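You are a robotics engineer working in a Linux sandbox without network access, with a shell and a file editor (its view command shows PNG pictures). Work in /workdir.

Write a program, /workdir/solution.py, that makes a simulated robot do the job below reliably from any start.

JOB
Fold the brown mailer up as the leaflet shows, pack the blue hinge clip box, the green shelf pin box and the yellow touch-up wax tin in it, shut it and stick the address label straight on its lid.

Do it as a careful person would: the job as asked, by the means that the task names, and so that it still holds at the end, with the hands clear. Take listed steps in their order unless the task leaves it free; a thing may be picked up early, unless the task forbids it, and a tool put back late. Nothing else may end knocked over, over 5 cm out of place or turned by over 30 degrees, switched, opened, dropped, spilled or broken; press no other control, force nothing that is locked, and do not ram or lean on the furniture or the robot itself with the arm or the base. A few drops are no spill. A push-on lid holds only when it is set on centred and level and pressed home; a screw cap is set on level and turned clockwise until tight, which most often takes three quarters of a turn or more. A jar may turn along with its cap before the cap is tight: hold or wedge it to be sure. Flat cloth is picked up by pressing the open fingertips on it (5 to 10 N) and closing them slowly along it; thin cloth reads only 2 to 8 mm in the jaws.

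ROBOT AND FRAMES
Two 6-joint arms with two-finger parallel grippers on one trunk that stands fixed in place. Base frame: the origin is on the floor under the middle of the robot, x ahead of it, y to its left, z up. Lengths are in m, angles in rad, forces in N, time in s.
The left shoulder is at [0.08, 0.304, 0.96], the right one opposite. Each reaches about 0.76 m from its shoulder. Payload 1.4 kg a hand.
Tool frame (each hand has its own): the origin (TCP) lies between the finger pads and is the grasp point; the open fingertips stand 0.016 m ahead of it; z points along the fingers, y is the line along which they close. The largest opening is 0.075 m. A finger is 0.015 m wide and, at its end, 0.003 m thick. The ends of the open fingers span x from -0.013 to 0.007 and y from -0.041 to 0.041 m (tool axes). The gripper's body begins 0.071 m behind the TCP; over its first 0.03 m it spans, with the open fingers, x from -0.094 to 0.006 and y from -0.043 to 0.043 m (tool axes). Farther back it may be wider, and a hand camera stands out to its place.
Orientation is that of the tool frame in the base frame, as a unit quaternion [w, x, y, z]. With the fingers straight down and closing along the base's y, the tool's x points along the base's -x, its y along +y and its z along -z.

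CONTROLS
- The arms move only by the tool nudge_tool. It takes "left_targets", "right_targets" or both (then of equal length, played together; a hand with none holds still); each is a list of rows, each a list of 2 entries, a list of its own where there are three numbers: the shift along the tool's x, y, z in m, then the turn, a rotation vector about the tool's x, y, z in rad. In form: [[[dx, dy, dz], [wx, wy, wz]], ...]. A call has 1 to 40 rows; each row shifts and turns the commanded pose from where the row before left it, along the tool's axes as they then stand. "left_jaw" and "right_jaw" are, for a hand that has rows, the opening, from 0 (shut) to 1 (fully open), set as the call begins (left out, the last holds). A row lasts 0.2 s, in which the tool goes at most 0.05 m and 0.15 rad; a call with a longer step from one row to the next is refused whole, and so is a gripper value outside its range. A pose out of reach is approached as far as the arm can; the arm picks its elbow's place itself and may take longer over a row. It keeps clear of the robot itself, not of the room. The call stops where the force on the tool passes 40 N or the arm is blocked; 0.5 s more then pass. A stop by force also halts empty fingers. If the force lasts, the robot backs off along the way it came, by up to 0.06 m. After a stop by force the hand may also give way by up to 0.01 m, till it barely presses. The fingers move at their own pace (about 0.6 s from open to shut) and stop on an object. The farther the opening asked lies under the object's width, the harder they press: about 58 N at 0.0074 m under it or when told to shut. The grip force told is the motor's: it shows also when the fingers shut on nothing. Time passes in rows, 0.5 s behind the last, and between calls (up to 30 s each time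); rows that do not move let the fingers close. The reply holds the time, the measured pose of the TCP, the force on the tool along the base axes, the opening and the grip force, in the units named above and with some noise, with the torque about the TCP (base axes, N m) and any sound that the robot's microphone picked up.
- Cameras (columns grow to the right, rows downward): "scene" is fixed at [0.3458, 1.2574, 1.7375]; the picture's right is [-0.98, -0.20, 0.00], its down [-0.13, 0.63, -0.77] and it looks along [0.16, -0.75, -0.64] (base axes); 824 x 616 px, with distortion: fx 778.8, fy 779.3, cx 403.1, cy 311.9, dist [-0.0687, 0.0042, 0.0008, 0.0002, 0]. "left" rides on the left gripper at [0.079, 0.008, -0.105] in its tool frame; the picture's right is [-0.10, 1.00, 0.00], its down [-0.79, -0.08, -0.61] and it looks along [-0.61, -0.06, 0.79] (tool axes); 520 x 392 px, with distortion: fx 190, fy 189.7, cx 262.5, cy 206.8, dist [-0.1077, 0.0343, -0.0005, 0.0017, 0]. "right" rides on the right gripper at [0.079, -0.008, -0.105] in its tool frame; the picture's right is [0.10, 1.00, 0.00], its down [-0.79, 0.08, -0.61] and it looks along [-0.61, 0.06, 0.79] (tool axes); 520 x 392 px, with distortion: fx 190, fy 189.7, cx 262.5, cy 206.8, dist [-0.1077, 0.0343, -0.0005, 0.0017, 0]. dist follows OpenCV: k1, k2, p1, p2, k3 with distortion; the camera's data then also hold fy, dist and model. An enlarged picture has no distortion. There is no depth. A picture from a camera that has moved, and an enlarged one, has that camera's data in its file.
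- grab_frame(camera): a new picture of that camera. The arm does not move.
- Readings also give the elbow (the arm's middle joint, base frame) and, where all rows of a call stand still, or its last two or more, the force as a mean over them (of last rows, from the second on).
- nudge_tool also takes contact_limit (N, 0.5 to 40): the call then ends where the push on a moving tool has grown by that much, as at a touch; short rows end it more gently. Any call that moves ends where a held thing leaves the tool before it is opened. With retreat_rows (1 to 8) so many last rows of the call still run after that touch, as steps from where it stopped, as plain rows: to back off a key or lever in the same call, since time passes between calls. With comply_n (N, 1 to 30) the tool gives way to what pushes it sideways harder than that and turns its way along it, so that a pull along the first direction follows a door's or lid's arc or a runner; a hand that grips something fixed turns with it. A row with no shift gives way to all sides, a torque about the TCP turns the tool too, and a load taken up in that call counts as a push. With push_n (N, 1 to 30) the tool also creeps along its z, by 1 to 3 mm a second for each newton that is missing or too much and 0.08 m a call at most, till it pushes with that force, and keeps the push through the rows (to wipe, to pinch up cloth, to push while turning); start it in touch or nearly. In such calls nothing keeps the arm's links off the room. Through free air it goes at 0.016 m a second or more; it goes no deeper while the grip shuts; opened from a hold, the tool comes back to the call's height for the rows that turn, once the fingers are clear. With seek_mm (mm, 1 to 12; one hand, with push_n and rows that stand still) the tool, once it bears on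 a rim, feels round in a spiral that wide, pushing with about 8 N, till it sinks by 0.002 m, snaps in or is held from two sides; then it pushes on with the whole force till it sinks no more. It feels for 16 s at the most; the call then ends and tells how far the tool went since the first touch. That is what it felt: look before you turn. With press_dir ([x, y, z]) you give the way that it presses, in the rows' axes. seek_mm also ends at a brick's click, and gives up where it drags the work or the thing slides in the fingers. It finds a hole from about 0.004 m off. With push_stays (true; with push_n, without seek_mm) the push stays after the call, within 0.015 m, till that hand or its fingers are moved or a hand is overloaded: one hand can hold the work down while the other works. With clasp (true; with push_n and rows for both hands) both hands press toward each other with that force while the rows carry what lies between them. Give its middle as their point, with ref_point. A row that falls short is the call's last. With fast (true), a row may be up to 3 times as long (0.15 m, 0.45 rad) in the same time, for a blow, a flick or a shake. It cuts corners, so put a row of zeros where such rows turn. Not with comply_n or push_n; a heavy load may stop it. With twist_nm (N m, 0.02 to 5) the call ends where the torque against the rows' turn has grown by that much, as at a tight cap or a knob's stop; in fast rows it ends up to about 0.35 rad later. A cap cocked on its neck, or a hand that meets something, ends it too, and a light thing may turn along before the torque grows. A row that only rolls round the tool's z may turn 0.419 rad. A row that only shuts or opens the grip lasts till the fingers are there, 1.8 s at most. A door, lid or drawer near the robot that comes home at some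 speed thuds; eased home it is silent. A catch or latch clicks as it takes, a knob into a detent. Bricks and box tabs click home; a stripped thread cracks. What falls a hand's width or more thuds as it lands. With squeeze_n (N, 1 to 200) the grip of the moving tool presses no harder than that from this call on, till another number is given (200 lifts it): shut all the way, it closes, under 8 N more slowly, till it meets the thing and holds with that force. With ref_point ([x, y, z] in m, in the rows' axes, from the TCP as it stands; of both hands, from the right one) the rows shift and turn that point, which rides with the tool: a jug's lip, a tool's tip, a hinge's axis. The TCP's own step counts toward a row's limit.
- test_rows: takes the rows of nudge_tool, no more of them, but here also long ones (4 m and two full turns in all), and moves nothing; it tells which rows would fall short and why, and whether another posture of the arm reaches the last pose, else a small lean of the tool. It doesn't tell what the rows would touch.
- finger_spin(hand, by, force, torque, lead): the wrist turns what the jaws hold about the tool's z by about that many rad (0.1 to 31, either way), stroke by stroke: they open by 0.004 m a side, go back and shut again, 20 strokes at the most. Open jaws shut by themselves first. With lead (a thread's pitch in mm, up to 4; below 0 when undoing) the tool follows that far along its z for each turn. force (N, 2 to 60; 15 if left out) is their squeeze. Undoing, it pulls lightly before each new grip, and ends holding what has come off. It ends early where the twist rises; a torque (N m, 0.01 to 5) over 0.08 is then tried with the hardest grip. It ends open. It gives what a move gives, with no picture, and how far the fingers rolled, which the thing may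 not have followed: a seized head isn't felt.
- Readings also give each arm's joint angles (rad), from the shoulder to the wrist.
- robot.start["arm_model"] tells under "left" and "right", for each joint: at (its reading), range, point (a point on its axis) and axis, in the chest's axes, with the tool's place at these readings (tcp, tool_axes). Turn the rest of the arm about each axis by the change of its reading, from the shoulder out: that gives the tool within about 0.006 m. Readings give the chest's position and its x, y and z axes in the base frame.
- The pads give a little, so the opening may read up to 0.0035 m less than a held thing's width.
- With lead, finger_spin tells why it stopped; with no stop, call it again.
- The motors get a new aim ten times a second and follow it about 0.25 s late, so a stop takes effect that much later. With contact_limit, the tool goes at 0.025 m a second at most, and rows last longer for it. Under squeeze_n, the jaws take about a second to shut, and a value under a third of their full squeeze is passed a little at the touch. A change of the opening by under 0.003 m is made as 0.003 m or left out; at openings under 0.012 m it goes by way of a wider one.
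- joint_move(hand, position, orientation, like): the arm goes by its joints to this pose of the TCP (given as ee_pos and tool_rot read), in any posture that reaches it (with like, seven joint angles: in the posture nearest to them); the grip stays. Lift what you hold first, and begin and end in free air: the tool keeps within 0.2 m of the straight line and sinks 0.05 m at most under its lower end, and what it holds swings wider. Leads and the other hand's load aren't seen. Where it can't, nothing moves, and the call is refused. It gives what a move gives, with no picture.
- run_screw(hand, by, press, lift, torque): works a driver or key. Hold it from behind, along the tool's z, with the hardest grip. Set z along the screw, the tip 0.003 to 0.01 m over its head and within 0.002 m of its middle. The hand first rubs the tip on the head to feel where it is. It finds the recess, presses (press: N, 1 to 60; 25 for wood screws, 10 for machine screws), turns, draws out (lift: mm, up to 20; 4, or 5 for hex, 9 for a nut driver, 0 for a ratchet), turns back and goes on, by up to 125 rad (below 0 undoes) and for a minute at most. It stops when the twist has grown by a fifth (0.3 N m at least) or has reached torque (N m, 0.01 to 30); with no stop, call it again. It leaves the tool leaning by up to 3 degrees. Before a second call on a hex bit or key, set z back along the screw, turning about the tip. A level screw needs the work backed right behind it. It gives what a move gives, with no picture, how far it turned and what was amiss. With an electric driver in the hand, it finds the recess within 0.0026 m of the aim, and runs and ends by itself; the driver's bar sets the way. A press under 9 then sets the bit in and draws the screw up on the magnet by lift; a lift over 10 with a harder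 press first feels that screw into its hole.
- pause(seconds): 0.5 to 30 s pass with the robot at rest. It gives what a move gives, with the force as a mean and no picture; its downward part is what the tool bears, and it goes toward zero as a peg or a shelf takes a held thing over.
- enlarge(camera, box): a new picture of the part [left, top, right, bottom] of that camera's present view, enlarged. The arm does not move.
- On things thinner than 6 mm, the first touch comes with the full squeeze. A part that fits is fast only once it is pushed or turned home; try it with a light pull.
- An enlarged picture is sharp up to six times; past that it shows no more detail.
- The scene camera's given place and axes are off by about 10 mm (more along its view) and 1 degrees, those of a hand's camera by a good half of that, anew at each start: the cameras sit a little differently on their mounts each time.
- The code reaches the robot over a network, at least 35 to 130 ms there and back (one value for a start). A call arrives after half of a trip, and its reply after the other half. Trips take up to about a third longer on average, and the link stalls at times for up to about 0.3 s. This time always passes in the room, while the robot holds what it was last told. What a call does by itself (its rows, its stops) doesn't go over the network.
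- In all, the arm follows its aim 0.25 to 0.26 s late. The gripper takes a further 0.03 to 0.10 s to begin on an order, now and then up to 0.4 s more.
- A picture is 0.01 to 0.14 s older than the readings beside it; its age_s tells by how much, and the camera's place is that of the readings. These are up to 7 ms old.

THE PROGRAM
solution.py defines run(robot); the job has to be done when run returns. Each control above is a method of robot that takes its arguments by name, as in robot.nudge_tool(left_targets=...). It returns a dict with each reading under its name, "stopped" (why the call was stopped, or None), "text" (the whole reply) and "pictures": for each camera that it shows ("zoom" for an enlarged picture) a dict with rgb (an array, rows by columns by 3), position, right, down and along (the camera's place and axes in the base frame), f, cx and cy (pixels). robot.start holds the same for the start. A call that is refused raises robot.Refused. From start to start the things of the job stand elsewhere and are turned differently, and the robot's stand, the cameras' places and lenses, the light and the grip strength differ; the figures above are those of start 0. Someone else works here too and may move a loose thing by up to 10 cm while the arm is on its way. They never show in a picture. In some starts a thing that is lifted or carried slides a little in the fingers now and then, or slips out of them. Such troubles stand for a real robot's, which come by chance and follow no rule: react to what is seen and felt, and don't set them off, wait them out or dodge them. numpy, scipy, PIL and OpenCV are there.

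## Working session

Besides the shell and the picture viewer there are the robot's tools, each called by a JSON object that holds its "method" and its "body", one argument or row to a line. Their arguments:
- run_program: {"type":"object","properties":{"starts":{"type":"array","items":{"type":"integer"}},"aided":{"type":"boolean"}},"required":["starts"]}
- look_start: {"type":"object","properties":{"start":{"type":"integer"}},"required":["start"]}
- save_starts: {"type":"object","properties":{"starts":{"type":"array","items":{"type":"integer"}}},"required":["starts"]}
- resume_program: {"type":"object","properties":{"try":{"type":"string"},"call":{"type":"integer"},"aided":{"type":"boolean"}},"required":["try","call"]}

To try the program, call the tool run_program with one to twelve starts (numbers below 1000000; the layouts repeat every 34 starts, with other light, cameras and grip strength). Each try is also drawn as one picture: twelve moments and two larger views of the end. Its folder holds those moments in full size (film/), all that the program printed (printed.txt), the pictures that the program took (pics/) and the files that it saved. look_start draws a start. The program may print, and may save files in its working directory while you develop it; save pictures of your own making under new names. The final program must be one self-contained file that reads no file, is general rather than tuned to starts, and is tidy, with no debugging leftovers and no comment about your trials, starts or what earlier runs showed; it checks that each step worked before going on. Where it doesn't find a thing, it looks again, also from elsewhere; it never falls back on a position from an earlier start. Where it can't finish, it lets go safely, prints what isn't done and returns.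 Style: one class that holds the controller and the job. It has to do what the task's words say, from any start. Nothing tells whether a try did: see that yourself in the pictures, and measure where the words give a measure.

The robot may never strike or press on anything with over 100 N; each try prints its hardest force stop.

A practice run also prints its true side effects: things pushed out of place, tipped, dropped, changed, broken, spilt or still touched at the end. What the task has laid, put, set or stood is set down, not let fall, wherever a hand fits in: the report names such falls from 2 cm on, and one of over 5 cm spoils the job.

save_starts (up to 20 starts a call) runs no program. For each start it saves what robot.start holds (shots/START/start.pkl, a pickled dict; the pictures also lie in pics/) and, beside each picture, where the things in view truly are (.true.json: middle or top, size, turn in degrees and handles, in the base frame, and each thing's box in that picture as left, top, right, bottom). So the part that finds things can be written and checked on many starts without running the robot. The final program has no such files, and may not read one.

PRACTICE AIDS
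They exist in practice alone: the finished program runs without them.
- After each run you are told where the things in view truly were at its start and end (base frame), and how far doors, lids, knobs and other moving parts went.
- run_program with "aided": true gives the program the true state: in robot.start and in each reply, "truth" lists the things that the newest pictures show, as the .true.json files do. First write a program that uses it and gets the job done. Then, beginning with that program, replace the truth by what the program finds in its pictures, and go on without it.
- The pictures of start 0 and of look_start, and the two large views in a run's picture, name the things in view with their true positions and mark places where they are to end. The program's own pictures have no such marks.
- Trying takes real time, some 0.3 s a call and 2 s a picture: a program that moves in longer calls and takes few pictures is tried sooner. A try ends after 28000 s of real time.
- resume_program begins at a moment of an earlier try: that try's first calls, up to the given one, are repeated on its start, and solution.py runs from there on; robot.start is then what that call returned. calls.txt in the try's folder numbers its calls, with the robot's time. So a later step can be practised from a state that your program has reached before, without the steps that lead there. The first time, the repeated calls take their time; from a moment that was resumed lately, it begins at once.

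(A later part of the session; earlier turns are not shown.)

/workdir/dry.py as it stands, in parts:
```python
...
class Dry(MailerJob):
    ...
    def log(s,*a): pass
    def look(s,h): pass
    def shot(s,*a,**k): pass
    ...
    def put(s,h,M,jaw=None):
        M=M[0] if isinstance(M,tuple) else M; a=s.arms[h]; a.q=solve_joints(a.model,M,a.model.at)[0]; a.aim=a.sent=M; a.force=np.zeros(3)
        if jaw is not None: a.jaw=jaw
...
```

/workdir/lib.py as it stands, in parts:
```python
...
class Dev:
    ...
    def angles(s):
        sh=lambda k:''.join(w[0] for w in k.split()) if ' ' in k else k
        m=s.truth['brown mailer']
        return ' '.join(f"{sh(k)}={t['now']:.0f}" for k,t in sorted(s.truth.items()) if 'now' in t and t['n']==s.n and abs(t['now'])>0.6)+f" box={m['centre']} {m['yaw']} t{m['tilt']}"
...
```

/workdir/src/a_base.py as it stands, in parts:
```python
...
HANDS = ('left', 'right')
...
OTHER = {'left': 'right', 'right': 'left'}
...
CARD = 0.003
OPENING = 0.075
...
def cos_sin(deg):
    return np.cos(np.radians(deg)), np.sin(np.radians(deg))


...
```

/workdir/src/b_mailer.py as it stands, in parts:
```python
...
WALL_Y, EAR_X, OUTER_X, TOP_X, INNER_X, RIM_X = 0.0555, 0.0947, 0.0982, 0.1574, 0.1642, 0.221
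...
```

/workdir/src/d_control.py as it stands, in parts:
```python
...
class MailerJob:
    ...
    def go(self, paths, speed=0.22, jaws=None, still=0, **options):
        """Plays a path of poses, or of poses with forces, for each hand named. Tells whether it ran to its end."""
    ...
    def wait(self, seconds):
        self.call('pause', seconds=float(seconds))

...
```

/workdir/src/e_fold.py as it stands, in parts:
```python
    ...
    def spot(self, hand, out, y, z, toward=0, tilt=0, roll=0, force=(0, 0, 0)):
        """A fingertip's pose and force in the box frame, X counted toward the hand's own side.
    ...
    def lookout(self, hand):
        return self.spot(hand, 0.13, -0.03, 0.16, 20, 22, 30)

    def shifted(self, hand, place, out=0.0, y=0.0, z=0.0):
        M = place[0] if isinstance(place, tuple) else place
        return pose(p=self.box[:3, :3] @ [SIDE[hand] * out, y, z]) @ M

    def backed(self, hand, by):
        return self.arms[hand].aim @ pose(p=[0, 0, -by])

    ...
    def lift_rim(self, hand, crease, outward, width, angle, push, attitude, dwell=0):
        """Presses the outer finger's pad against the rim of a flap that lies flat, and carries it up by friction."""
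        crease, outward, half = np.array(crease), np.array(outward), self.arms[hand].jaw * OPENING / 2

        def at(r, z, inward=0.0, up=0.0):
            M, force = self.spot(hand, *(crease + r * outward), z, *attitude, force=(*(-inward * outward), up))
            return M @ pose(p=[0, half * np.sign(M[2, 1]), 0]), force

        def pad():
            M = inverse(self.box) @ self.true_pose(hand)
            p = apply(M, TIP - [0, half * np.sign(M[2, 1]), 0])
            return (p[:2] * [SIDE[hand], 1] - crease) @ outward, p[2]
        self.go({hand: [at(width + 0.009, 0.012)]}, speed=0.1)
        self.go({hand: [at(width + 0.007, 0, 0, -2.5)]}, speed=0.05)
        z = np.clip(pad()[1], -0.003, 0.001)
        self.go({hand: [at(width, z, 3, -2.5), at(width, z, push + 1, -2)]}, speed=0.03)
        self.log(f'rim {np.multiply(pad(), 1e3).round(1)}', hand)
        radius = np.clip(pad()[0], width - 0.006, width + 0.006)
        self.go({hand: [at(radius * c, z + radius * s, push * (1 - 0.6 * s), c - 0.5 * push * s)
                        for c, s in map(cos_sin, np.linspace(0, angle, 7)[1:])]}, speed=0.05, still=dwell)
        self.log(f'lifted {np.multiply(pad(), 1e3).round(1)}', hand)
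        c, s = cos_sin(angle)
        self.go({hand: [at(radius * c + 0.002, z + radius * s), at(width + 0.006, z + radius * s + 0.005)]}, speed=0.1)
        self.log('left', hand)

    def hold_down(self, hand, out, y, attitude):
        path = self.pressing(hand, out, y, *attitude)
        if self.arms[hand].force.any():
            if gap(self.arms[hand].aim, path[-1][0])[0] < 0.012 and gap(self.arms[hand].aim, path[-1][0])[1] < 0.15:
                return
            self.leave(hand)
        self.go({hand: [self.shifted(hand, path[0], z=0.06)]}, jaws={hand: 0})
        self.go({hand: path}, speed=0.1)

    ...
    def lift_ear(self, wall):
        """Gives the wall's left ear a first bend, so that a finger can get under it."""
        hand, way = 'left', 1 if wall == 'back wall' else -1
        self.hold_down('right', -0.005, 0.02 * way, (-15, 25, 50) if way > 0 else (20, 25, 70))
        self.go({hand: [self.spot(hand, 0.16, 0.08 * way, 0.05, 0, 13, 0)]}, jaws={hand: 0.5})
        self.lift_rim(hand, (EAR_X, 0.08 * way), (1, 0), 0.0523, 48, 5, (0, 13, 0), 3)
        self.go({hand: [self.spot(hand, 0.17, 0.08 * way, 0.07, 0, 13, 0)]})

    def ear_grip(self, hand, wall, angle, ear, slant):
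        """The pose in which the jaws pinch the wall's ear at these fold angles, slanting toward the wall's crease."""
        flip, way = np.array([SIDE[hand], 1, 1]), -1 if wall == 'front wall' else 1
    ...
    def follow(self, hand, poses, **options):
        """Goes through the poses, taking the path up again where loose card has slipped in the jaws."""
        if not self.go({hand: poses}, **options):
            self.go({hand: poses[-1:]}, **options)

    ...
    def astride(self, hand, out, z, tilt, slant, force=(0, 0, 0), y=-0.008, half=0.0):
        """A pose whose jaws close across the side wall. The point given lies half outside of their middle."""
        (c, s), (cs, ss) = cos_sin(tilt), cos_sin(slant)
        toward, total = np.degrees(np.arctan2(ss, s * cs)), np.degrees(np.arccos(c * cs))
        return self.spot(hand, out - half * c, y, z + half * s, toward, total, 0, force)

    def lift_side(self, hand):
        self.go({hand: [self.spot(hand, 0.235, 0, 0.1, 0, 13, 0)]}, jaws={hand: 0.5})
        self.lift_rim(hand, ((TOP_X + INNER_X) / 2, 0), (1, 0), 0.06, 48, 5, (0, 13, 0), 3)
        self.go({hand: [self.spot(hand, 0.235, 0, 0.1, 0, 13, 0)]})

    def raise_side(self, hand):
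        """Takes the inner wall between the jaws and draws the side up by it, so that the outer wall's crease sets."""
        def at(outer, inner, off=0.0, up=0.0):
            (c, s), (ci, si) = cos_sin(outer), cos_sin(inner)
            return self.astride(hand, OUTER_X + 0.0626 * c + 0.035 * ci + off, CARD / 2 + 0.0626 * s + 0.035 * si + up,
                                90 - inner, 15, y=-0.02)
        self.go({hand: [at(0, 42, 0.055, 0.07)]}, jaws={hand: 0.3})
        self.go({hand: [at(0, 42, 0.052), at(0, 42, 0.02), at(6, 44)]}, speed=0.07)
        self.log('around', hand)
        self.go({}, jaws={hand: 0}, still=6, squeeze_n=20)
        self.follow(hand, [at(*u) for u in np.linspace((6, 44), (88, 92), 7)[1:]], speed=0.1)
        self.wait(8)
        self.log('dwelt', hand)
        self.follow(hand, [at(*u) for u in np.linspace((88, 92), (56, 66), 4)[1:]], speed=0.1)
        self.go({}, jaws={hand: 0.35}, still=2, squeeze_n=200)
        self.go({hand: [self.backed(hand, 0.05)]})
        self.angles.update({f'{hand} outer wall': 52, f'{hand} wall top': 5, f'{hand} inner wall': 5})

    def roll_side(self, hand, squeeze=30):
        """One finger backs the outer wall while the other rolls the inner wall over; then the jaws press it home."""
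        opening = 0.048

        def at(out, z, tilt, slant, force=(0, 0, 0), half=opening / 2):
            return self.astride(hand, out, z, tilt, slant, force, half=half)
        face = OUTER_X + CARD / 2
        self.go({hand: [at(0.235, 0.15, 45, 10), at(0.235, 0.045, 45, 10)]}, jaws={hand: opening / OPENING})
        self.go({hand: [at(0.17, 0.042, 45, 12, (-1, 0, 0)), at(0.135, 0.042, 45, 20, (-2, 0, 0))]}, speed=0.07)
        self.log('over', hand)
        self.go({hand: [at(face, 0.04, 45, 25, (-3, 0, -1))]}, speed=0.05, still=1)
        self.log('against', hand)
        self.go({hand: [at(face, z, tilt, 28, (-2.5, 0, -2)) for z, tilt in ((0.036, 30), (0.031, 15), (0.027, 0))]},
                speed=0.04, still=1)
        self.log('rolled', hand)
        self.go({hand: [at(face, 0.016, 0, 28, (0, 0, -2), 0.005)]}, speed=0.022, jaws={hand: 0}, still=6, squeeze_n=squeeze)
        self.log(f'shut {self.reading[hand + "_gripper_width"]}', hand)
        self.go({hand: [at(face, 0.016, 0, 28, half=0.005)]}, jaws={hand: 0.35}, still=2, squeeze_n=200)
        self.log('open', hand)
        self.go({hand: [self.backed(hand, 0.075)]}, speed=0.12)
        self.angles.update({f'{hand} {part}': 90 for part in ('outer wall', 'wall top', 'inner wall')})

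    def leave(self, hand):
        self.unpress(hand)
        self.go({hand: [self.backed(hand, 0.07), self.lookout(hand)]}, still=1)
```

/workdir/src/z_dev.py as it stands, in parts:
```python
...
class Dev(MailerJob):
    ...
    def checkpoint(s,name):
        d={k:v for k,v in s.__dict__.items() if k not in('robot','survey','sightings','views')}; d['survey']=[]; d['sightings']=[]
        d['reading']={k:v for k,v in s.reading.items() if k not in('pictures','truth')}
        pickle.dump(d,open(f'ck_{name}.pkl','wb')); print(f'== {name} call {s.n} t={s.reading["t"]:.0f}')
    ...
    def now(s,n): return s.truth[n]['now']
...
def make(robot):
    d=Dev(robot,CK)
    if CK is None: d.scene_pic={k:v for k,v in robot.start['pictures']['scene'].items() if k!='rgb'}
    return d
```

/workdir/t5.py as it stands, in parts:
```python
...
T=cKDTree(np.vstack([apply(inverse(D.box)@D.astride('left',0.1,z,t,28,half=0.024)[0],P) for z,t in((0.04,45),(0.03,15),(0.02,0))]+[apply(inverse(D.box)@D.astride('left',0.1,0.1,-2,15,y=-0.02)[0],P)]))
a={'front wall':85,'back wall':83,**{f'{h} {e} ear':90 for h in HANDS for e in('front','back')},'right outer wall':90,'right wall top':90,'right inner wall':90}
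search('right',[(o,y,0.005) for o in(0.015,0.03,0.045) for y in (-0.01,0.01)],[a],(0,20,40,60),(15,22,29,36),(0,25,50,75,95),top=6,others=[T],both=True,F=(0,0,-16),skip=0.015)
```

```bash
cd /workdir && cat opt.py && cat dv3.py && cat mont.py && cat e1.py e3.py
```

```text
exec(open('/workdir/dry.py').read())
import itertools
def coarse(P,s):
    _,i=np.unique(np.round(P/s).astype(int),axis=0,return_index=True); return P[i]
FC=np.r_[coarse(FING[FING[:,2]>-0.02],0.003),coarse(FING[FING[:,2]<=-0.02],0.007),FING[(FING[:,0]>0.0059)&(FING[:,1]>0.002)][::3]]
BODYC=coarse(np.vstack(list(PARTS.values())),0.012)
def tool_cloud(jaw,skip):
    F=FC+[0,jaw*0.0375,0]; F=np.r_[F,F*[1,-1,1]]; return F[F[:,2]<TIP[2]-skip],BODYC
def sdist(P,ang,skip=()):
    fr=panel_frames(ang); return min([(panel_dist(P,fr[n],h),SH(n)) for n,h in zip(NAMES,HULLS) if SH(n) not in skip and (abs(fr[n][2,2])<0.9999 or fr[n][2,3]>0.002)]+[(9,'')])
BOXES=[(0.40,0.0,-90),(0.40,0.13,-77)]
JOBS=[job(*b) for b in BOXES]
def raw(j,hand,out,y,z,toward,tilt,roll):
    flip=np.array([SIDE[hand],1,1]); cam=turn_z(roll)@[0,-1,0]
    return tip_at(flip*[out,y,z],axes(lean(180-toward,tilt)*flip,cam*flip))
def arm_margin(hand,M,F=(0,0,0)):
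    o=[]
    for j in JOBS:
        m=j.arms[hand].model; W=j.box@M; Fw=j.box[:3,:3]@(np.array([SIDE[hand],1,1])*F)
        q,e=solve_joints(m,W,np.radians([-SIDE[hand]*-20,35,115,0,65,0]))
        if e>1e-3: o.append((-0.01-e,'IK')); continue
        qc=q+forward(m,q)[1].T@np.r_[Fw,np.cross(W[:3,:3]@TIP,Fw)]*(1/STIFFNESS+FLEX); Mc,_,Wc=forward(m,qc)
        mg=np.minimum(np.minimum(q,qc)-m.limits[:,0],m.limits[:,1]-np.maximum(q,qc)); mg[2]=min(mg[2],q[2]-0.6); o.append((mg.min()*0.057*1.5,f'q{mg.argmin()}'))
        o+=[((np.hypot(max(p[0]-0.12,0),max(p[2]-0.836,0))-r)*0.7,'B'+k) for k,p,r in(('w3',Wc[3],0.098),('w4',Wc[4],0.104),('cam',apply(Mc,[0.087,0,-0.118]),0.06),('palm',apply(Mc,[-0.09,0,-0.08]),0.1))]
    return min(o)
def rate(hand,tip,att,angs,jaw=0,skip=0.025,touch=(),others=(),F=(0,0,0),floor=-9,xmax=None,low=None,both=False,raised=0):
    M=raw(None,hand,*tip,*att); f,b=tool_cloud(jaw,skip); f,b=apply(M,f),apply(M,b); P=np.r_[f,b]
    r=[(P[:,2].min()-0.003,'bench')]
    if xmax: r.append((xmax-(P[P[:,2]<0.085][:,0]*SIDE[hand]).max(),'xmax'))
    for T in others: r.append((T.query(P)[0].min()-0.01,'other'))
    if min(r)[0]<floor: return min(r)
    for a in angs:
        r+=[sdist(f,a,touch),sdist(b,a)]
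        if low: r.append(sdist(f[f[:,2]>low],a))
        if min(r)[0]<floor: return min(r)
    if both: r.append(arm_margin(OTHER[hand],raw(None,OTHER[hand],*tip,*att),F))
    if raised and min(r)[0]>floor: r+=[arm_margin(h,pose(p=[0,0,raised])@raw(None,h,*tip,*att)) for h in (HANDS if both else [hand])]
    return min(r+[arm_margin(hand,M,F)])
def tree(hand,tips_atts,jaw=0):
    P=np.vstack(tool_cloud(jaw,0)); return cKDTree(np.vstack([apply(raw(None,hand,*t),P) for t in tips_atts]))
def search(hand,tips,angs,towards,tilts,rolls,top=3,**k):
    R=[]; fl=-9
    for t,att in itertools.product(tips,itertools.product(towards,tilts,rolls)):
        v=rate(hand,t,att,angs,floor=fl,**k); R.append((v,t,att)); R.sort(key=lambda r:-r[0][0]); R=R[:top]
        if len(R)==top: fl=R[-1][0][0]
    print(' | '.join(f"{v[0]*1e3:.0f}{v[1]} {fm(np.array(t)*1e3) if len(tips)>1 else ''}{tuple(map(int,a))}" for v,t,a in R)); return R
def plan(hand,stages,towards,tilts,rolls,cap=0.012,smooth=0.002,**k):
    """stages: list of (label,tip,angs[,extra kwargs]); DP over attitudes"""
    A=[a for a in itertools.product(towards,tilts,rolls) if a[1]>0 or a[0]==towards[0]]; Rs=np.array([raw(None,hand,0,0,0,*a)[:3,:3] for a in A])
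    Dm=np.arccos(np.clip((np.einsum('aij,bij->ab',Rs,Rs)-1)/2,-1,1))
    cost=None; back=[]; vals=[]
    for st in stages:
        kw={**k,**(st[3] if len(st)>3 else {})}
        v=[rate(hand,st[1],a,st[2],floor=-0.0011,**kw) for a in A]; vals.append(v)
        m=np.array([x[0] for x in v]); c=(cap-np.minimum(m,cap))**2/cap+np.where(m<0,0.02,0)
        if cost is None: cost=c
        else: T=cost[:,None]+smooth*Dm**2/0.25; back.append(T.argmin(0)); cost=T.min(0)+c
    i=[cost.argmin()]
    for b in back[::-1]: i.append(b[i[-1]])
    print(' | '.join(f"{st[0]} {tuple(map(int,A[j]))} {v[j][0]*1e3:.0f}{v[j][1]}" for st,j,v in zip(stages,i[::-1],vals)))
import json,glob,pickle,sys,time,os
for _f in ('a_base','b_mailer','c_vision'): exec(open(f'/workdir/src/{_f}.py').read())
np.set_printoptions(precision=4,suppress=True,linewidth=200)
def load(path):
    if os.path.exists(path[:-4]+'.json'):
        c=json.load(open(path[:-4]+'.json')); c={k:(np.array(v) if isinstance(v,list) else v) for k,v in c.items()}
    else: c=pickle.load(open(path[:-4]+'.pkl','rb'))
    c['rgb']=cv2.imread(path)[:,:,::-1].copy(); return c
def truth(s):
    th={}
    for f in glob.glob(f'/workdir/shots/{s%34}/pics/*.true.json'):
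        for t in json.load(open(f))['things']: th[t['name']]=t
    return th
def sheet(ims,cols,f='/workdir/v/a.png'):
    h=max(i.shape[0] for i in ims); w=max(i.shape[1] for i in ims)
    ims=[cv2.copyMakeBorder(i,0,h-i.shape[0],0,w-i.shape[1],0) for i in ims]
    ims=list(ims)+[ims[0]*0]*(-len(ims)%cols); cv2.imwrite(f,np.vstack([np.hstack(ims[i:i+cols]) for i in range(0,len(ims),cols)]))
def draw(v,B,ang,scale=1.0,text=''):
    im=cv2.resize(v.rgb[:,:,::-1],None,fx=scale,fy=scale,interpolation=cv2.INTER_CUBIC if scale>=1 else cv2.INTER_AREA); L=panel_frames(ang)
    if B is not None:
      k,A,Bq,kind,_=visible_rims(v,np.array([B@L[n] for n in NAMES]))
      for a,b,c in zip(project(v,A),project(v,Bq),kind):
        a,b=a+(b-a)*0.25,b-(b-a)*0.25
        cv2.line(im,tuple(np.int32(((a+.5)*scale-.5)*16)),tuple(np.int32(((b+.5)*scale-.5)*16)),[(255,0,0),(0,160,0),(0,0,255),(255,0,255),(0,255,255),(255,255,255)][c],1,cv2.LINE_AA,4)
    cv2.putText(im,text,(2,14),0,0.5,(0,0,255),1)
    return im
def pview(path):
    c=load(path); v=make_view(c); v.pose=v.prior=c['prior']; v.c=c; return v
def tangles(c):
    return {k.replace('lid wing','wing'):t['now'] for k,t in c['truth'].items() if 'now' in t}
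import sys,cv2,numpy as np
def mont(files,out,cols=3,w=520,labels=True):
    ims=[]
    for f in files:
        im=cv2.imread(f) if isinstance(f,str) else f
        h=int(im.shape[0]*w/im.shape[1]); im=cv2.resize(im,(w,h),interpolation=cv2.INTER_AREA if w<im.shape[1] else cv2.INTER_CUBIC)
        if labels and isinstance(f,str):
            p=f.split('/'); t=(p[-3] if len(p)>2 else '')+'/'+p[-1][:-4]
            cv2.putText(im,t,(3,14),0,0.45,(0,0,0),3); cv2.putText(im,t,(3,14),0,0.45,(0,255,255),1)
        ims.append(im)
    H=max(i.shape[0] for i in ims); rows=(len(ims)+cols-1)//cols
    o=np.zeros((rows*H,cols*w,3),np.uint8)
    for k,i in enumerate(ims): o[k//cols*H:k//cols*H+i.shape[0],k%cols*w:(k%cols+1)*w]=i
    cv2.imwrite(out,o)
if __name__=='__main__':
    mont(sys.argv[4:],sys.argv[1],int(sys.argv[2]),int(sys.argv[3]))
def run(robot):
    d=make(robot); d.calibrate()
    d.checkpoint('cal')
    for h in HANDS:
        s=SIDE[h]
        for tw,tl,X,Y in ((0,5,0.05*s,-0.05),(90+90*s,35,0.03*s,0),(90,35,0.05*s,0.03)):
            B=d.box; R=axes(lean(-90+tw,tl),[-1,0,0]); p=apply(B,[0,0,0])+[Y,-X,0]
            P=lambda z,F=(0,0,0):(tip_at(p+UP*z,R),np.array(F,float))
            d.go({h:[P(0.08),P(0.015)]},jaws={h:0},still=1); d.look(h)
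            for F in ((0,0,-3),(0,0,-12),(0,0,-22),(0,4,-22),(0,-4,-22),(4,0,-22),(-4,0,-22)):
                d.go({h:[P(0.003,F)]},speed=0.03,still=1); d.look(h)
            d.go({h:[P(0.003),P(0.08)]})
        d.go({h:[d.survey_pose(h,0,0,0,0,0.35,0.3,0.2)]})
    pickle.dump(REC,open('rec.pkl','wb'))
def run(robot):
    d=make(robot); rng=np.random.default_rng(int(abs(robot.start['right_ee_pos'][0])*1e4)); out=[]
    d.go({'left':[tip_at([0.3,0.5,1.0],axes(-UP,[-1,0,0]))],'right':[tip_at([0.42,-0.1,0.92],axes(-UP,[-1,0,0]))]})
    d.box=on_bench(0.4,0,-90); arm=d.arms['right']
    while len(out)<350:
        M=d.spot('right',rng.uniform(-0.15,0.35),rng.uniform(-0.16,0.0),rng.uniform(0.0,0.12),rng.uniform(-20,130),rng.uniform(0,65),rng.uniform(-100,100))[0]
        q,e=solve_joints(arm.model,M,arm.q,0.03)
        if e>1e-3: continue
        D=inverse(arm.sent)@M
        try: r=robot.test_rows(right_targets=[[D[:3,3].tolist(),rlog(D[:3,:3]).tolist()]])
        except robot.Refused as x: print(x); continue
        out.append((M,q,r['text']))
    pickle.dump((arm.model,out),open('body.pkl','wb'))
    for o in out[:5]: print(o[2][:300])
```

```bash
cd /workdir && cat clr.py | head -60 && ls runs | tail -5 && ls runs/051*/ | head -30
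```

```text
# offline clearance / reach checker
import glob,pickle,types
for _f in sorted(glob.glob('/workdir/src/[a-x]_*.py')): pass
exec(''.join(open(f).read() for f in sorted(glob.glob('/workdir/src/[a-x]_*.py'))))
np.set_printoptions(precision=3,suppress=True,linewidth=200)
from scipy.spatial import cKDTree
def fm(v,n=0): return '['+' '.join(f'{x:.{n}f}' for x in v)+']'
def job(x=0.40,y=0.0,h=-90):
    st=pickle.load(open('/workdir/shots/32/start.pkl','rb'))
    j=MailerJob(types.SimpleNamespace(start=st)); j.box=on_bench(x,y,h); return j
def _box(x0,x1,y0,y1,z0,z1,s=0.004):
    g=np.stack(np.meshgrid(*[np.linspace(a,b,max(2,int((b-a)/s)+1)) for a,b in((x0,x1),(y0,y1),(z0,z1))],indexing='ij'),-1)
    m=np.ones(g.shape[:3],bool); m[1:-1,1:-1,1:-1]=False; return g[m]
def _finger():
    P=[]
    for z in np.arange(0.016,-0.06,-0.002):
        x0=np.interp(-z,[-0.014,0.028,0.04,0.045],[-0.007,-0.05,-0.07,-0.092]); t=np.interp(-z,[-0.016,0.01,0.02,0.04],[0.0025,0.007,0.013,0.025])
        for x in np.linspace(x0,0.006,max(4,int((0.006-x0)/0.003))):
            for y in np.linspace(0,t,2+int(t/0.004)): P.append((x,y,z))
    return np.array(P)
FING=_finger(); a=np.linspace(0,6.28,36)
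PARTS=dict(palm=_box(-0.094,0.007,-0.045,0.045,-0.1,-0.06),motor=np.array([(-0.044+0.03*np.cos(t),0.03*np.sin(t),z) for t in a for z in np.arange(-0.22,-0.1,0.005)]),
           cam=np.r_[_box(0.074,0.1,-0.02,0.02,-0.131,-0.1),_box(0.0,0.08,-0.012,0.012,-0.135,-0.12)])
def cloud(M,jaw):
    w=jaw*0.0375; F=FING+[0,w,0]; tip=F[:,2]>0.002
    c=dict(tipP=F[tip],tipM=F[tip]*[1,-1,1],finP=F[~tip],finM=F[~tip]*[1,-1,1],**PARTS); return {k:apply(M,v) for k,v in c.items()}
def panel_dist(P,fr,hull):
    p=apply(inverse(fr),P); d=np.roll(hull,-1,0)-hull; d/=np.linalg.norm(d,axis=1)[:,None]
    out=np.maximum(0,-(d[:,0]*(p[:,None,1]-hull[:,1])-d[:,1]*(p[:,None,0]-hull[:,0])).min(1))
    return np.hypot(out,p[:,2]-CARD/2).min()-CARD/2
SH=lambda k:''.join(w[0] for w in k.split()) if ' ' in k else k
def clear(j,hand,M,jaw,ang,thr=0.004,other=None,q0=None):
    F=np.zeros(3)
    if isinstance(M,tuple): M,F=M
    c=cloud(inverse(j.box)@M,jaw); fr=panel_frames(ang); o=[]
    for k,P in c.items():
        if P[:,2].min()<thr+0.003: o.append(f'{k}-bench:{P[:,2].min()*1e3:.0f}')
        for n,h in zip(NAMES,HULLS):
            d=panel_dist(P,fr[n],h)
            if d<thr and abs(fr[n][2,2])<0.9999: o.append(f'{k}-{SH(n)}:{d*1e3:.0f}')
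    if other is not None:
        A=np.vstack(list(c.values())); B=np.vstack(list(cloud(inverse(j.box)@(other[0][0] if isinstance(other[0],tuple) else other[0]),other[1]).values())); o.append(f'other:{cKDTree(A).query(B)[0].min()*1e3:.0f}')
    arm=j.arms[hand]; q,e=solve_joints(arm.model,M,arm.q); 
    if e>1e-3:
        q2,e2=solve_joints(arm.model,M,arm.model.at)
        if e2<e: q,e=q2,e2; o.append('JUMP')
    arm.q=q; lim=arm.model.limits; mg=np.minimum(q-lim[:,0],lim[:,1]-q); W=forward(arm.model,q)[2]
    qc=q+forward(arm.model,q)[1].T@np.r_[F,np.cross(M[:3,:3]@TIP,F)]*(1/STIFFNESS+FLEX); Mc,_,Wc=forward(arm.model,qc); mg=np.minimum(mg,np.minimum(qc-lim[:,0],lim[:,1]-qc))
    bd={k:np.hypot(max(p[0]-0.12,0),max(p[2]-0.836,0))-r for k,p,r in(('w3',Wc[3],0.098),('w4',Wc[4],0.104),('cam',apply(Mc,[0.087,0,-0.118]),0.06),('palm',apply(Mc,[-0.09,0,-0.08]),0.1))}; kb=min(bd,key=bd.get)
    if bd[kb]<0.03: o.append(f'BODY-{kb}:{bd[kb]*1e3:.0f}')
    return f"q{fm(np.degrees(q))} m{np.degrees(mg.min()):.0f}@{mg.argmin()} {'IKERR%.0f'%(e*1e3) if e>1e-3 else ''} w{fm(W[4]*1e3)} tilt{np.degrees(np.arccos(-M[2,2])):.0f} "+' '.join(o)
if __name__=='__main__':
    j=job(); m=j.arms['left'].model; print(np.degrees(m.limits)); print(forward(m,m.at)[2]); print(m.axes); print(m.tool)
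047_start32
048_start32
049_start32
050_start32
051_start32
calls.txt
ck_ears.pkl
ck_lears.pkl
film
film.png
p139_left.pkl
p139_left.png
p150_left.pkl
p150_left.png
p158_left.pkl
p158_left.png
p170_right.pkl
p170_right.png
p179_right.pkl
p179_right.png
p188_right.pkl
p188_right.png
p192_left.pkl
p192_left.png
p193_right.pkl
p193_right.png
pics
printed.txt
solution.py
```

View /workdir/start0/pics/000_scene.png

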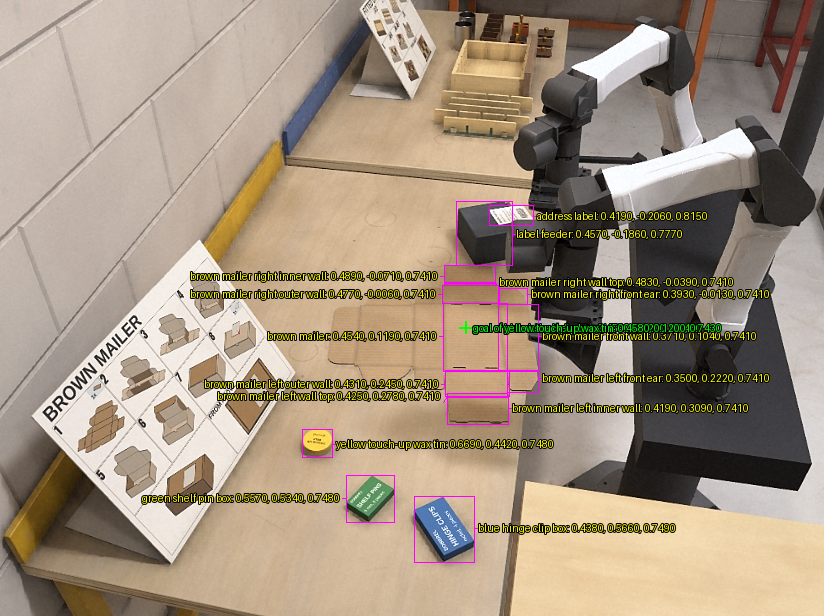

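```bash
cd /workdir && cat > t1.py <<'E'
exec(open('/workdir/dry.py').read())
A={'front wall':86,'back wall':84,**{f'{h} {e} ear':88 for h in HANDS for e in('front','back')}}
for b in((0.394,0,-100),(0.4,0.13,-77)):
  D=Dry(*b,A,thr=0.005,quiet=True); print(b)
  for h in HANDS: D.put(h,D.lookout(h),0)
  for h in HANDS:
    print(h,'hold'); D.hold_down(OTHER[h], 0.015, -0.01, (60, 29, 0)); print('lift'); D.lift_side(h); D.angles[f'{h} inner wall']=18; print('raise'); D.raise_side(h); print('roll'); D.roll_side(h); D.go({h:[D.lookout(h)]})
    D.leave(OTHER[h])
E
python3 t1.py
cat > e2.py <<'E'
def run(robot):
    d=make(robot); h='left'; S={f'{h} outer wall':(0,100),f'{h} wall top':(0,100),f'{h} inner wall':(0,100)}
    d.hold_down('right', 0.015, -0.01, (60, 29, 0)); d.log('hold','right')
    d.lift_side(h); d.look(h); d.log('lifted'); d.shot(); d.checkpoint('lift')
    d.raise_side(h); d.go({h:[d.spot(h,0.235,-0.02,0.15,10,30,0)]},still=1); d.look(h); d.log('raised'); d.shot(); d.checkpoint('raise')
    d.roll_side(h); d.go({h:[d.lookout(h)]},still=1); d.look(h); d.log('rolled'); d.shot()
E
./mk e2.py 51 ears
```

```text
(0.394, 0, -100)
left hold
lift
raise
11 rows11 l[-186 -20 32] ltip-liw:-1 lfin-liw:5
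roll
18 rows8 l[-118 -8 59] ltip-low:2 ltip-lwt:3 ltip-liw:-1 lfin-lwt:4 lfin-liw:-1 lpal-liw:2
19 rows5 l[-83 -8 57] ltip-lfe:-0 ltip-low:-1 ltip-lwt:-1 ltip-liw:-1 lfin-low:-1 lfin-lwt:-1 lfin-liw:-1 lpal-liw:-1
20 rows7 l[-76 -8 27] ltip-lfe:0 lfin-lfe:2 lfin-lbe:5 lfin-lwt:1 lfin-liw:-1 lpal-liw:-1
21 rows11 l[-95 -8 16] ltip-lfe:-1 ltip-lbe:4 lfin-lfe:-1 lfin-lbe:2
22 rows3 l[-95 -8 16] ltip-low:-1 lfin-low:2
right hold
lift
raise
38 rows11 r[186 -20 32] rtip-riw:-1 rfin-riw:5
roll
45 rows8 r[118 -8 59] rtip-row:2 rtip-rwt:3 rtip-riw:-1 rfin-rwt:4 rfin-riw:-1 rpal-riw:2
46 rows5 r[83 -8 57] rtip-rfe:-0 rtip-row:-1 rtip-rwt:-1 rtip-riw:-1 rfin-row:-1 rfin-rwt:-1 rfin-riw:-1 rpal-riw:-1
47 rows7 r[76 -8 27] rtip-rfe:0 rfin-rfe:2 rfin-rbe:5 rfin-rwt:1 rfin-riw:-1 rpal-riw:-1
48 rows11 r[95 -8 16] rtip-rfe:-1 rtip-rbe:4 rfin-rfe:-1 rfin-rbe:2
49 rows3 r[95 -8 16] rtip-row:-1 rfin-row:2
(0.4, 0.13, -77)
left hold
lift
raise
11 rows11 l[-186 -20 32] ltip-liw:-1 lfin-liw:5 lBODYcam:1
roll
18 rows8 l[-118 -8 59] ltip-low:2 ltip-lwt:3 ltip-liw:-1 lfin-lwt:4 lfin-liw:-1 lpal-liw:2
19 rows5 l[-83 -8 57] ltip-lfe:-0 ltip-low:-1 ltip-lwt:-1 ltip-liw:-1 lfin-low:-1 lfin-lwt:-1 lfin-liw:-1 lpal-liw:-1
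20 rows7 l[-76 -8 27] ltip-lfe:0 lfin-lfe:2 lfin-lbe:5 lfin-lwt:1 lfin-liw:-1 lpal-liw:-1
21 rows11 l[-95 -8 16] ltip-lfe:-1 ltip-lbe:4 lfin-lfe:-1 lfin-lbe:2
22 rows3 l[-95 -8 16] ltip-low:-1 lfin-low:2
right hold
lift
raise
38 rows11 r[186 -20 32] rtip-riw:-1 rfin-riw:5
roll
45 rows8 r[118 -8 59] rtip-row:2 rtip-rwt:3 rtip-riw:-1 rfin-rwt:4 rfin-riw:-1 rpal-riw:2
46 rows5 r[83 -8 57] rtip-rfe:-0 rtip-row:-1 rtip-rwt:-1 rtip-riw:-1 rfin-row:-1 rfin-rwt:-1 rfin-riw:-1 rpal-riw:-1
47 rows7 r[76 -8 27] rtip-rfe:0 rfin-rfe:2 rfin-rbe:5 rfin-rwt:1 rfin-riw:-1 rpal-riw:-1
48 rows11 r[95 -8 16] rtip-rfe:-1 rtip-rbe:4 rfin-rfe:-1 rfin-rbe:2
49 rows3 r[95 -8 16] rtip-row:-1 rfin-row:2
resume 051_start32 call 193
```

{"method": "resume_program", "body": {
  "try": "051_start32",
  "call": 193,
  "aided": true
}}

```text
start 32: the program ran to its end; ended at 429 s after 32 calls; force stops 1, the hardest at 55 N; side effects: sp box is still touched; picture: runs/052_start32/film.png
truly, at the start (base frame, m): brown mailer middle [0.418, -0.009, 0.741], turned -96.0 degrees; blue hinge clip box middle [0.505, 0.387, 0.749], turned 174.0 degrees; brown mailer inside top [0.422, -0.01, 0.743], turned -96.0 degrees; green shelf pin box middle [0.487, 0.286, 0.748], turned 15.0 degrees; yellow touch-up wax tin middle [0.572, 0.26, 0.748], turned -102.0 degrees; address label middle [0.525, -0.321, 0.815], turned -111.0 degrees; brown mailer left front ear middle [0.347, 0.118, 0.741], turned to -0.0 degrees (shut 90.0, open 0.0); brown mailer left inner wall middle [0.438, 0.183, 0.741], turned to 0.0 degrees (shut 90.0, open 0.0); brown mailer left wall top middle [0.434, 0.151, 0.741], turned to 0.0 degrees (shut 90.0, open 0.0); brown mailer right inner wall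 middle [0.399, -0.202, 0.741], turned to 0.0 degrees (shut 90.0, open 0.0); brown mailer left outer wall middle [0.431, 0.118, 0.741], turned to -0.0 degrees (shut 90.0, open 0.0); label feeder middle [0.565, -0.336, 0.777], turned -111.0 degrees; brown mailer right wall top middle [0.403, -0.17, 0.741], turned to 0.0 degrees (shut 90.0, open 0.0); brown mailer right front ear middle [0.323, -0.12, 0.741], turned to -0.0 degrees (shut 90.0, open 0.0); brown mailer front wall middle [0.334, -0.001, 0.741], turned to 0.0 degrees (shut 90.0, open 0.0); brown mailer left back ear middle [0.513, 0.101, 0.741], turned to 0.0 degrees (shut 90.0, open 0.0)
truly, at the end (base frame, m): brown mailer middle [0.395, 0.0, 0.741], turned -101.0 degrees; blue hinge clip box middle [0.505, 0.387, 0.749], turned 174.0 degrees; brown mailer inside top [0.399, 0.0, 0.743], turned -101.0 degrees; green shelf pin box middle [0.451, 0.274, 0.748], turned -7.0 degrees; yellow touch-up wax tin middle [0.572, 0.26, 0.748], turned -102.0 degrees; address label middle [0.525, -0.32, 0.815], turned -111.0 degrees; brown mailer front wall middle [0.337, 0.011, 0.771], turned to 83.0 degrees (shut 90.0, open 0.0); brown mailer right front ear middle [0.343, -0.087, 0.772], turned to 88.7 degrees (shut 90.0, open 0.0); brown mailer back wall middle [0.453, -0.011, 0.771], turned to 82.4 degrees (shut 90.0, open 0.0); brown mailer right back ear middle [0.412, -0.097, 0.773], turned to 94.9 degrees (shut 90.0, open 0.0); brown mailer right outer wall middle [0.371, -0.125, 0.742], turned to 0.1 degrees (shut 90.0, open 0.0); brown mailer left front ear middle [0.378, 0.101, 0.772], turned to 86.9 degrees (shut 90.0, open 0.0); brown mailer left back ear middle [0.447, 0.088, 0.773], turned to 87.0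 degrees (shut 90.0, open 0.0); brown mailer left lid wing middle [0.488, 0.093, 0.854], turned to -6.9 degrees (shut 90.0, open 0.0); brown mailer lid middle [0.465, -0.013, 0.853], turned to -1.1 degrees (shut 90.0, open 0.0); brown mailer right wall top middle [0.365, -0.158, 0.742], turned to 0.4 degrees (shut 90.0, open 0.0)
truly, parts that move: brown mailer left front ear turns from 90 (shut) to 0 (open) degrees: -0 at the start, -2.3 to 172 on the way, 86.9 at the end; brown mailer left inner wall turns from 90 (shut) to 0 (open) degrees: 0 at the start, -0.2 to 11 on the way, -0 at the end; brown mailer left wall top turns from 90 (shut) to 0 (open) degrees: 0 at the start, -0.2 to 11.5 on the way, -0.2 at the end; brown mailer right inner wall turns from 90 (shut) to 0 (open) degrees: 0 at the start, 0 to 0 on the way, 0 at the end; brown mailer left outer wall turns from 90 (shut) to 0 (open) degrees: -0 at the start, -0 to 6.7 on the way, 0.6 at the end; brown mailer right wall top turns from 90 (shut) to 0 (open) degrees: 0 at the start, 0 to 0.4 on the way, 0.4 at the end; brown mailer right front ear turns from 90 (shut) to 0 (open) degrees: -0 at the start, -7.9 to 172 on the way, 88.7 at the end; brown mailer front wall turns from 90 (shut) to 0 (open) degrees: 0 at the start, 0 to 90.2 on the way, 83 at the end
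195 hold r tip[15 -14 6] err[0 -4 1] F[-0 1 -18] bw=83 fw=85 lbe=87 lfe=87 lw=-7 rbe=95 rfe=89 dbox[-2 0 0]
199 rim [55.9 -1.1] l tip[-198 -3 3] err[4 -3 0] F[5 0 -2] bw=82 fw=85 lbe=87 lfe=87 rbe=95 rfe=89 dbox[-2 0 0]
200 lifted [48.6 36.2] l tip[-191 -3 40] err[-11 -3 -5] F[5 0 -0] bw=82 fw=85 lbe=87 lfe=87 liw=11 low=7 lwt=12 rbe=95 rfe=89 dbox[-2 0 0]
201 left l tip[-213 -4 46] err[-4 -4 -3] F[1 1 0] bw=82 fw=85 lbe=87 lfe=87 rbe=95 rfe=89 dbox[-2 0 0]
203 lifted  bw=82 fw=85 lbe=87 lfe=87 rbe=95 rfe=89 dbox[-2 0 0]
== lift call 204 t=388
206 around l tip[-187 -22 31] err[-1 -2 -1] F[1 0 -0] bw=82 fw=85 lbe=87 lfe=87 rbe=95 rfe=89 dbox[-2 0 0]
209 dwelt l tip[-99 -23 96] err[0 -3 -4] F[0 0 -0] bw=82 fw=85 lbe=87 lfe=87 lw=-7 rbe=95 rfe=89 dbox[-2 0 0]
214 raised  bw=82 fw=85 lbe=87 lfe=87 rbe=95 rfe=89 dbox[-2 0 0]
== raise call 215 t=413
217 over l tip[-112 -13 61] err[6 -5 2] F[1 1 -0] bw=82 fw=85 lbe=87 lfe=87 lw=-7 rbe=95 rfe=89 dbox[-2 0 0]
218 against l tip[-75 -18 56] err[8 -10 -1] F[1 1 -0] bw=82 fw=84 lbe=87 lfe=92 lw=-7 rbe=95 rfe=89 dbox[-2 0 0]
219 rolled l tip[-65 -16 21] err[11 -8 -6] F[1 -0 0] bw=82 fw=84 lbe=87 lfe=95 rbe=95 rfe=89 dbox[-2 0 0]
220 shut 0.0022 l tip[-94 -20 6] err[1 -12 -10] F[-1 -0 3] bw=82 fw=83 lbe=87 lfe=90 rbe=95 rfe=89 dbox[-3 1 -1]
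221 open l tip[-97 -19 6] err[-2 -11 -10] F[-0 -1 4] bw=82 fw=83 lbe=87 lfe=87 rbe=95 rfe=89 dbox[-3 1 -1]
224 rolled  bw=82 fw=83 lbe=87 lfe=87 lw=-7 rbe=95 rfe=89 dbox[-3 1 -1]
```

```bash
cd /workdir && python3 - <<'E'
import re
p='src/e_fold.py'; s=open(p).read()
a=s.index("        self.log(f'lifted {np.multiply"); b=s.index("    def hold_down")
s=s[:a]+"""        self.log(f'lifted {np.multiply(pad(), 1e3).round(1)}', hand)
        return pad()

"""+s[b:]
s=s.replace("""        self.lift_rim(hand, (EAR_X, 0.08 * way), (1, 0), 0.0523, 48, 5, (0, 13, 0), 3)
        self.go({hand: [self.spot(hand, 0.17, 0.08 * way, 0.07, 0, 13, 0)]})
""","""        self.lift_rim(hand, (EAR_X, 0.08 * way), (1, 0), 0.0523, 48, 5, (0, 13, 0), 3)
        top = self.arms[hand].aim
        self.go({hand: [self.shifted(hand, top, 0.002), self.shifted(hand, top, 0.023, 0, 0.005),
                        self.spot(hand, 0.17, 0.08 * way, 0.07, 0, 13, 0)]}, speed=0.1)
""")
a=s.index("    def lift_side"); b=s.index("    def roll_side")
s=s[:a]+'''    def raise_side(self, hand):
        """Lifts the side by its rim, takes the inner wall between the jaws and draws it up till the outer crease sets."""
        def at(outer, inner):
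            (c, s), (ci, si) = cos_sin(outer), cos_sin(inner)
            return self.astride(hand, OUTER_X + 0.0626 * c + 0.035 * ci, CARD / 2 + 0.0626 * s + 0.035 * si,
                                90 - inner, 15, y=-0.02)
        half = 0.25 * OPENING
        self.go({hand: [self.spot(hand, 0.215, 0, 0.1, 0, 13, 0)]}, jaws={hand: 0.5})
        self.lift_rim(hand, ((TOP_X + INNER_X) / 2, 0), (1, 0), 0.06, 45, 5, (0, 13, 0))
        self.go({hand: [self.astride(hand, 0.198, 0.04, 30, 6, (-2.5, 0, 0), -0.006, half),
                        self.astride(hand, 0.19, 0.036, 46, 15, (-1, 0, 0), -0.015, half),
                        self.astride(hand, 0.184, 0.03, 46, 15, (-1, 0, 0), -0.02, half)]}, speed=0.06)
        self.log('around', hand)
        self.go({hand: [at(8, 44)]}, speed=0.02, jaws={hand: 0}, still=2, squeeze_n=20)
        self.log(f'shut {self.reading[hand + "_gripper_width"]}', hand)
        self.follow(hand, [at(*u) for u in np.linspace((8, 44), (88, 92), 7)[1:]], speed=0.1)
        self.wait(8)
        self.log('dwelt', hand)
        self.follow(hand, [at(*u) for u in np.linspace((88, 92), (56, 66), 4)[1:]], speed=0.1)
        self.go({}, jaws={hand: 0.35}, still=2, squeeze_n=200)
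        self.go({hand: [self.backed(hand, 0.05)]})
        self.angles.update({f'{hand} outer wall': 52, f'{hand} wall top': 5, f'{hand} inner wall': 5})

'''+s[b:]
open(p,'w').write(s)
E
cat > e2.py <<'E'
def run(robot):
    d=make(robot); h='left'; S={f'{h} outer wall':(0,100),f'{h} wall top':(0,100),f'{h} inner wall':(0,100)}
    d.hold_down('right', 0.015, -0.01, (60, 29, 0)); d.log('hold','right')
    d.raise_side(h); d.go({h:[d.spot(h,0.235,-0.02,0.15,10,30,0)]},still=1); d.look(h); d.log('raised'); d.shot(); d.checkpoint('raise')
    if d.now('left outer wall')<25: return
    d.roll_side(h); d.go({h:[d.lookout(h)]},still=1); d.look(h); d.log('rolled'); d.shot()
E
./mk e2.py 51 ears
```

```text
resume 051_start32 call 193
```

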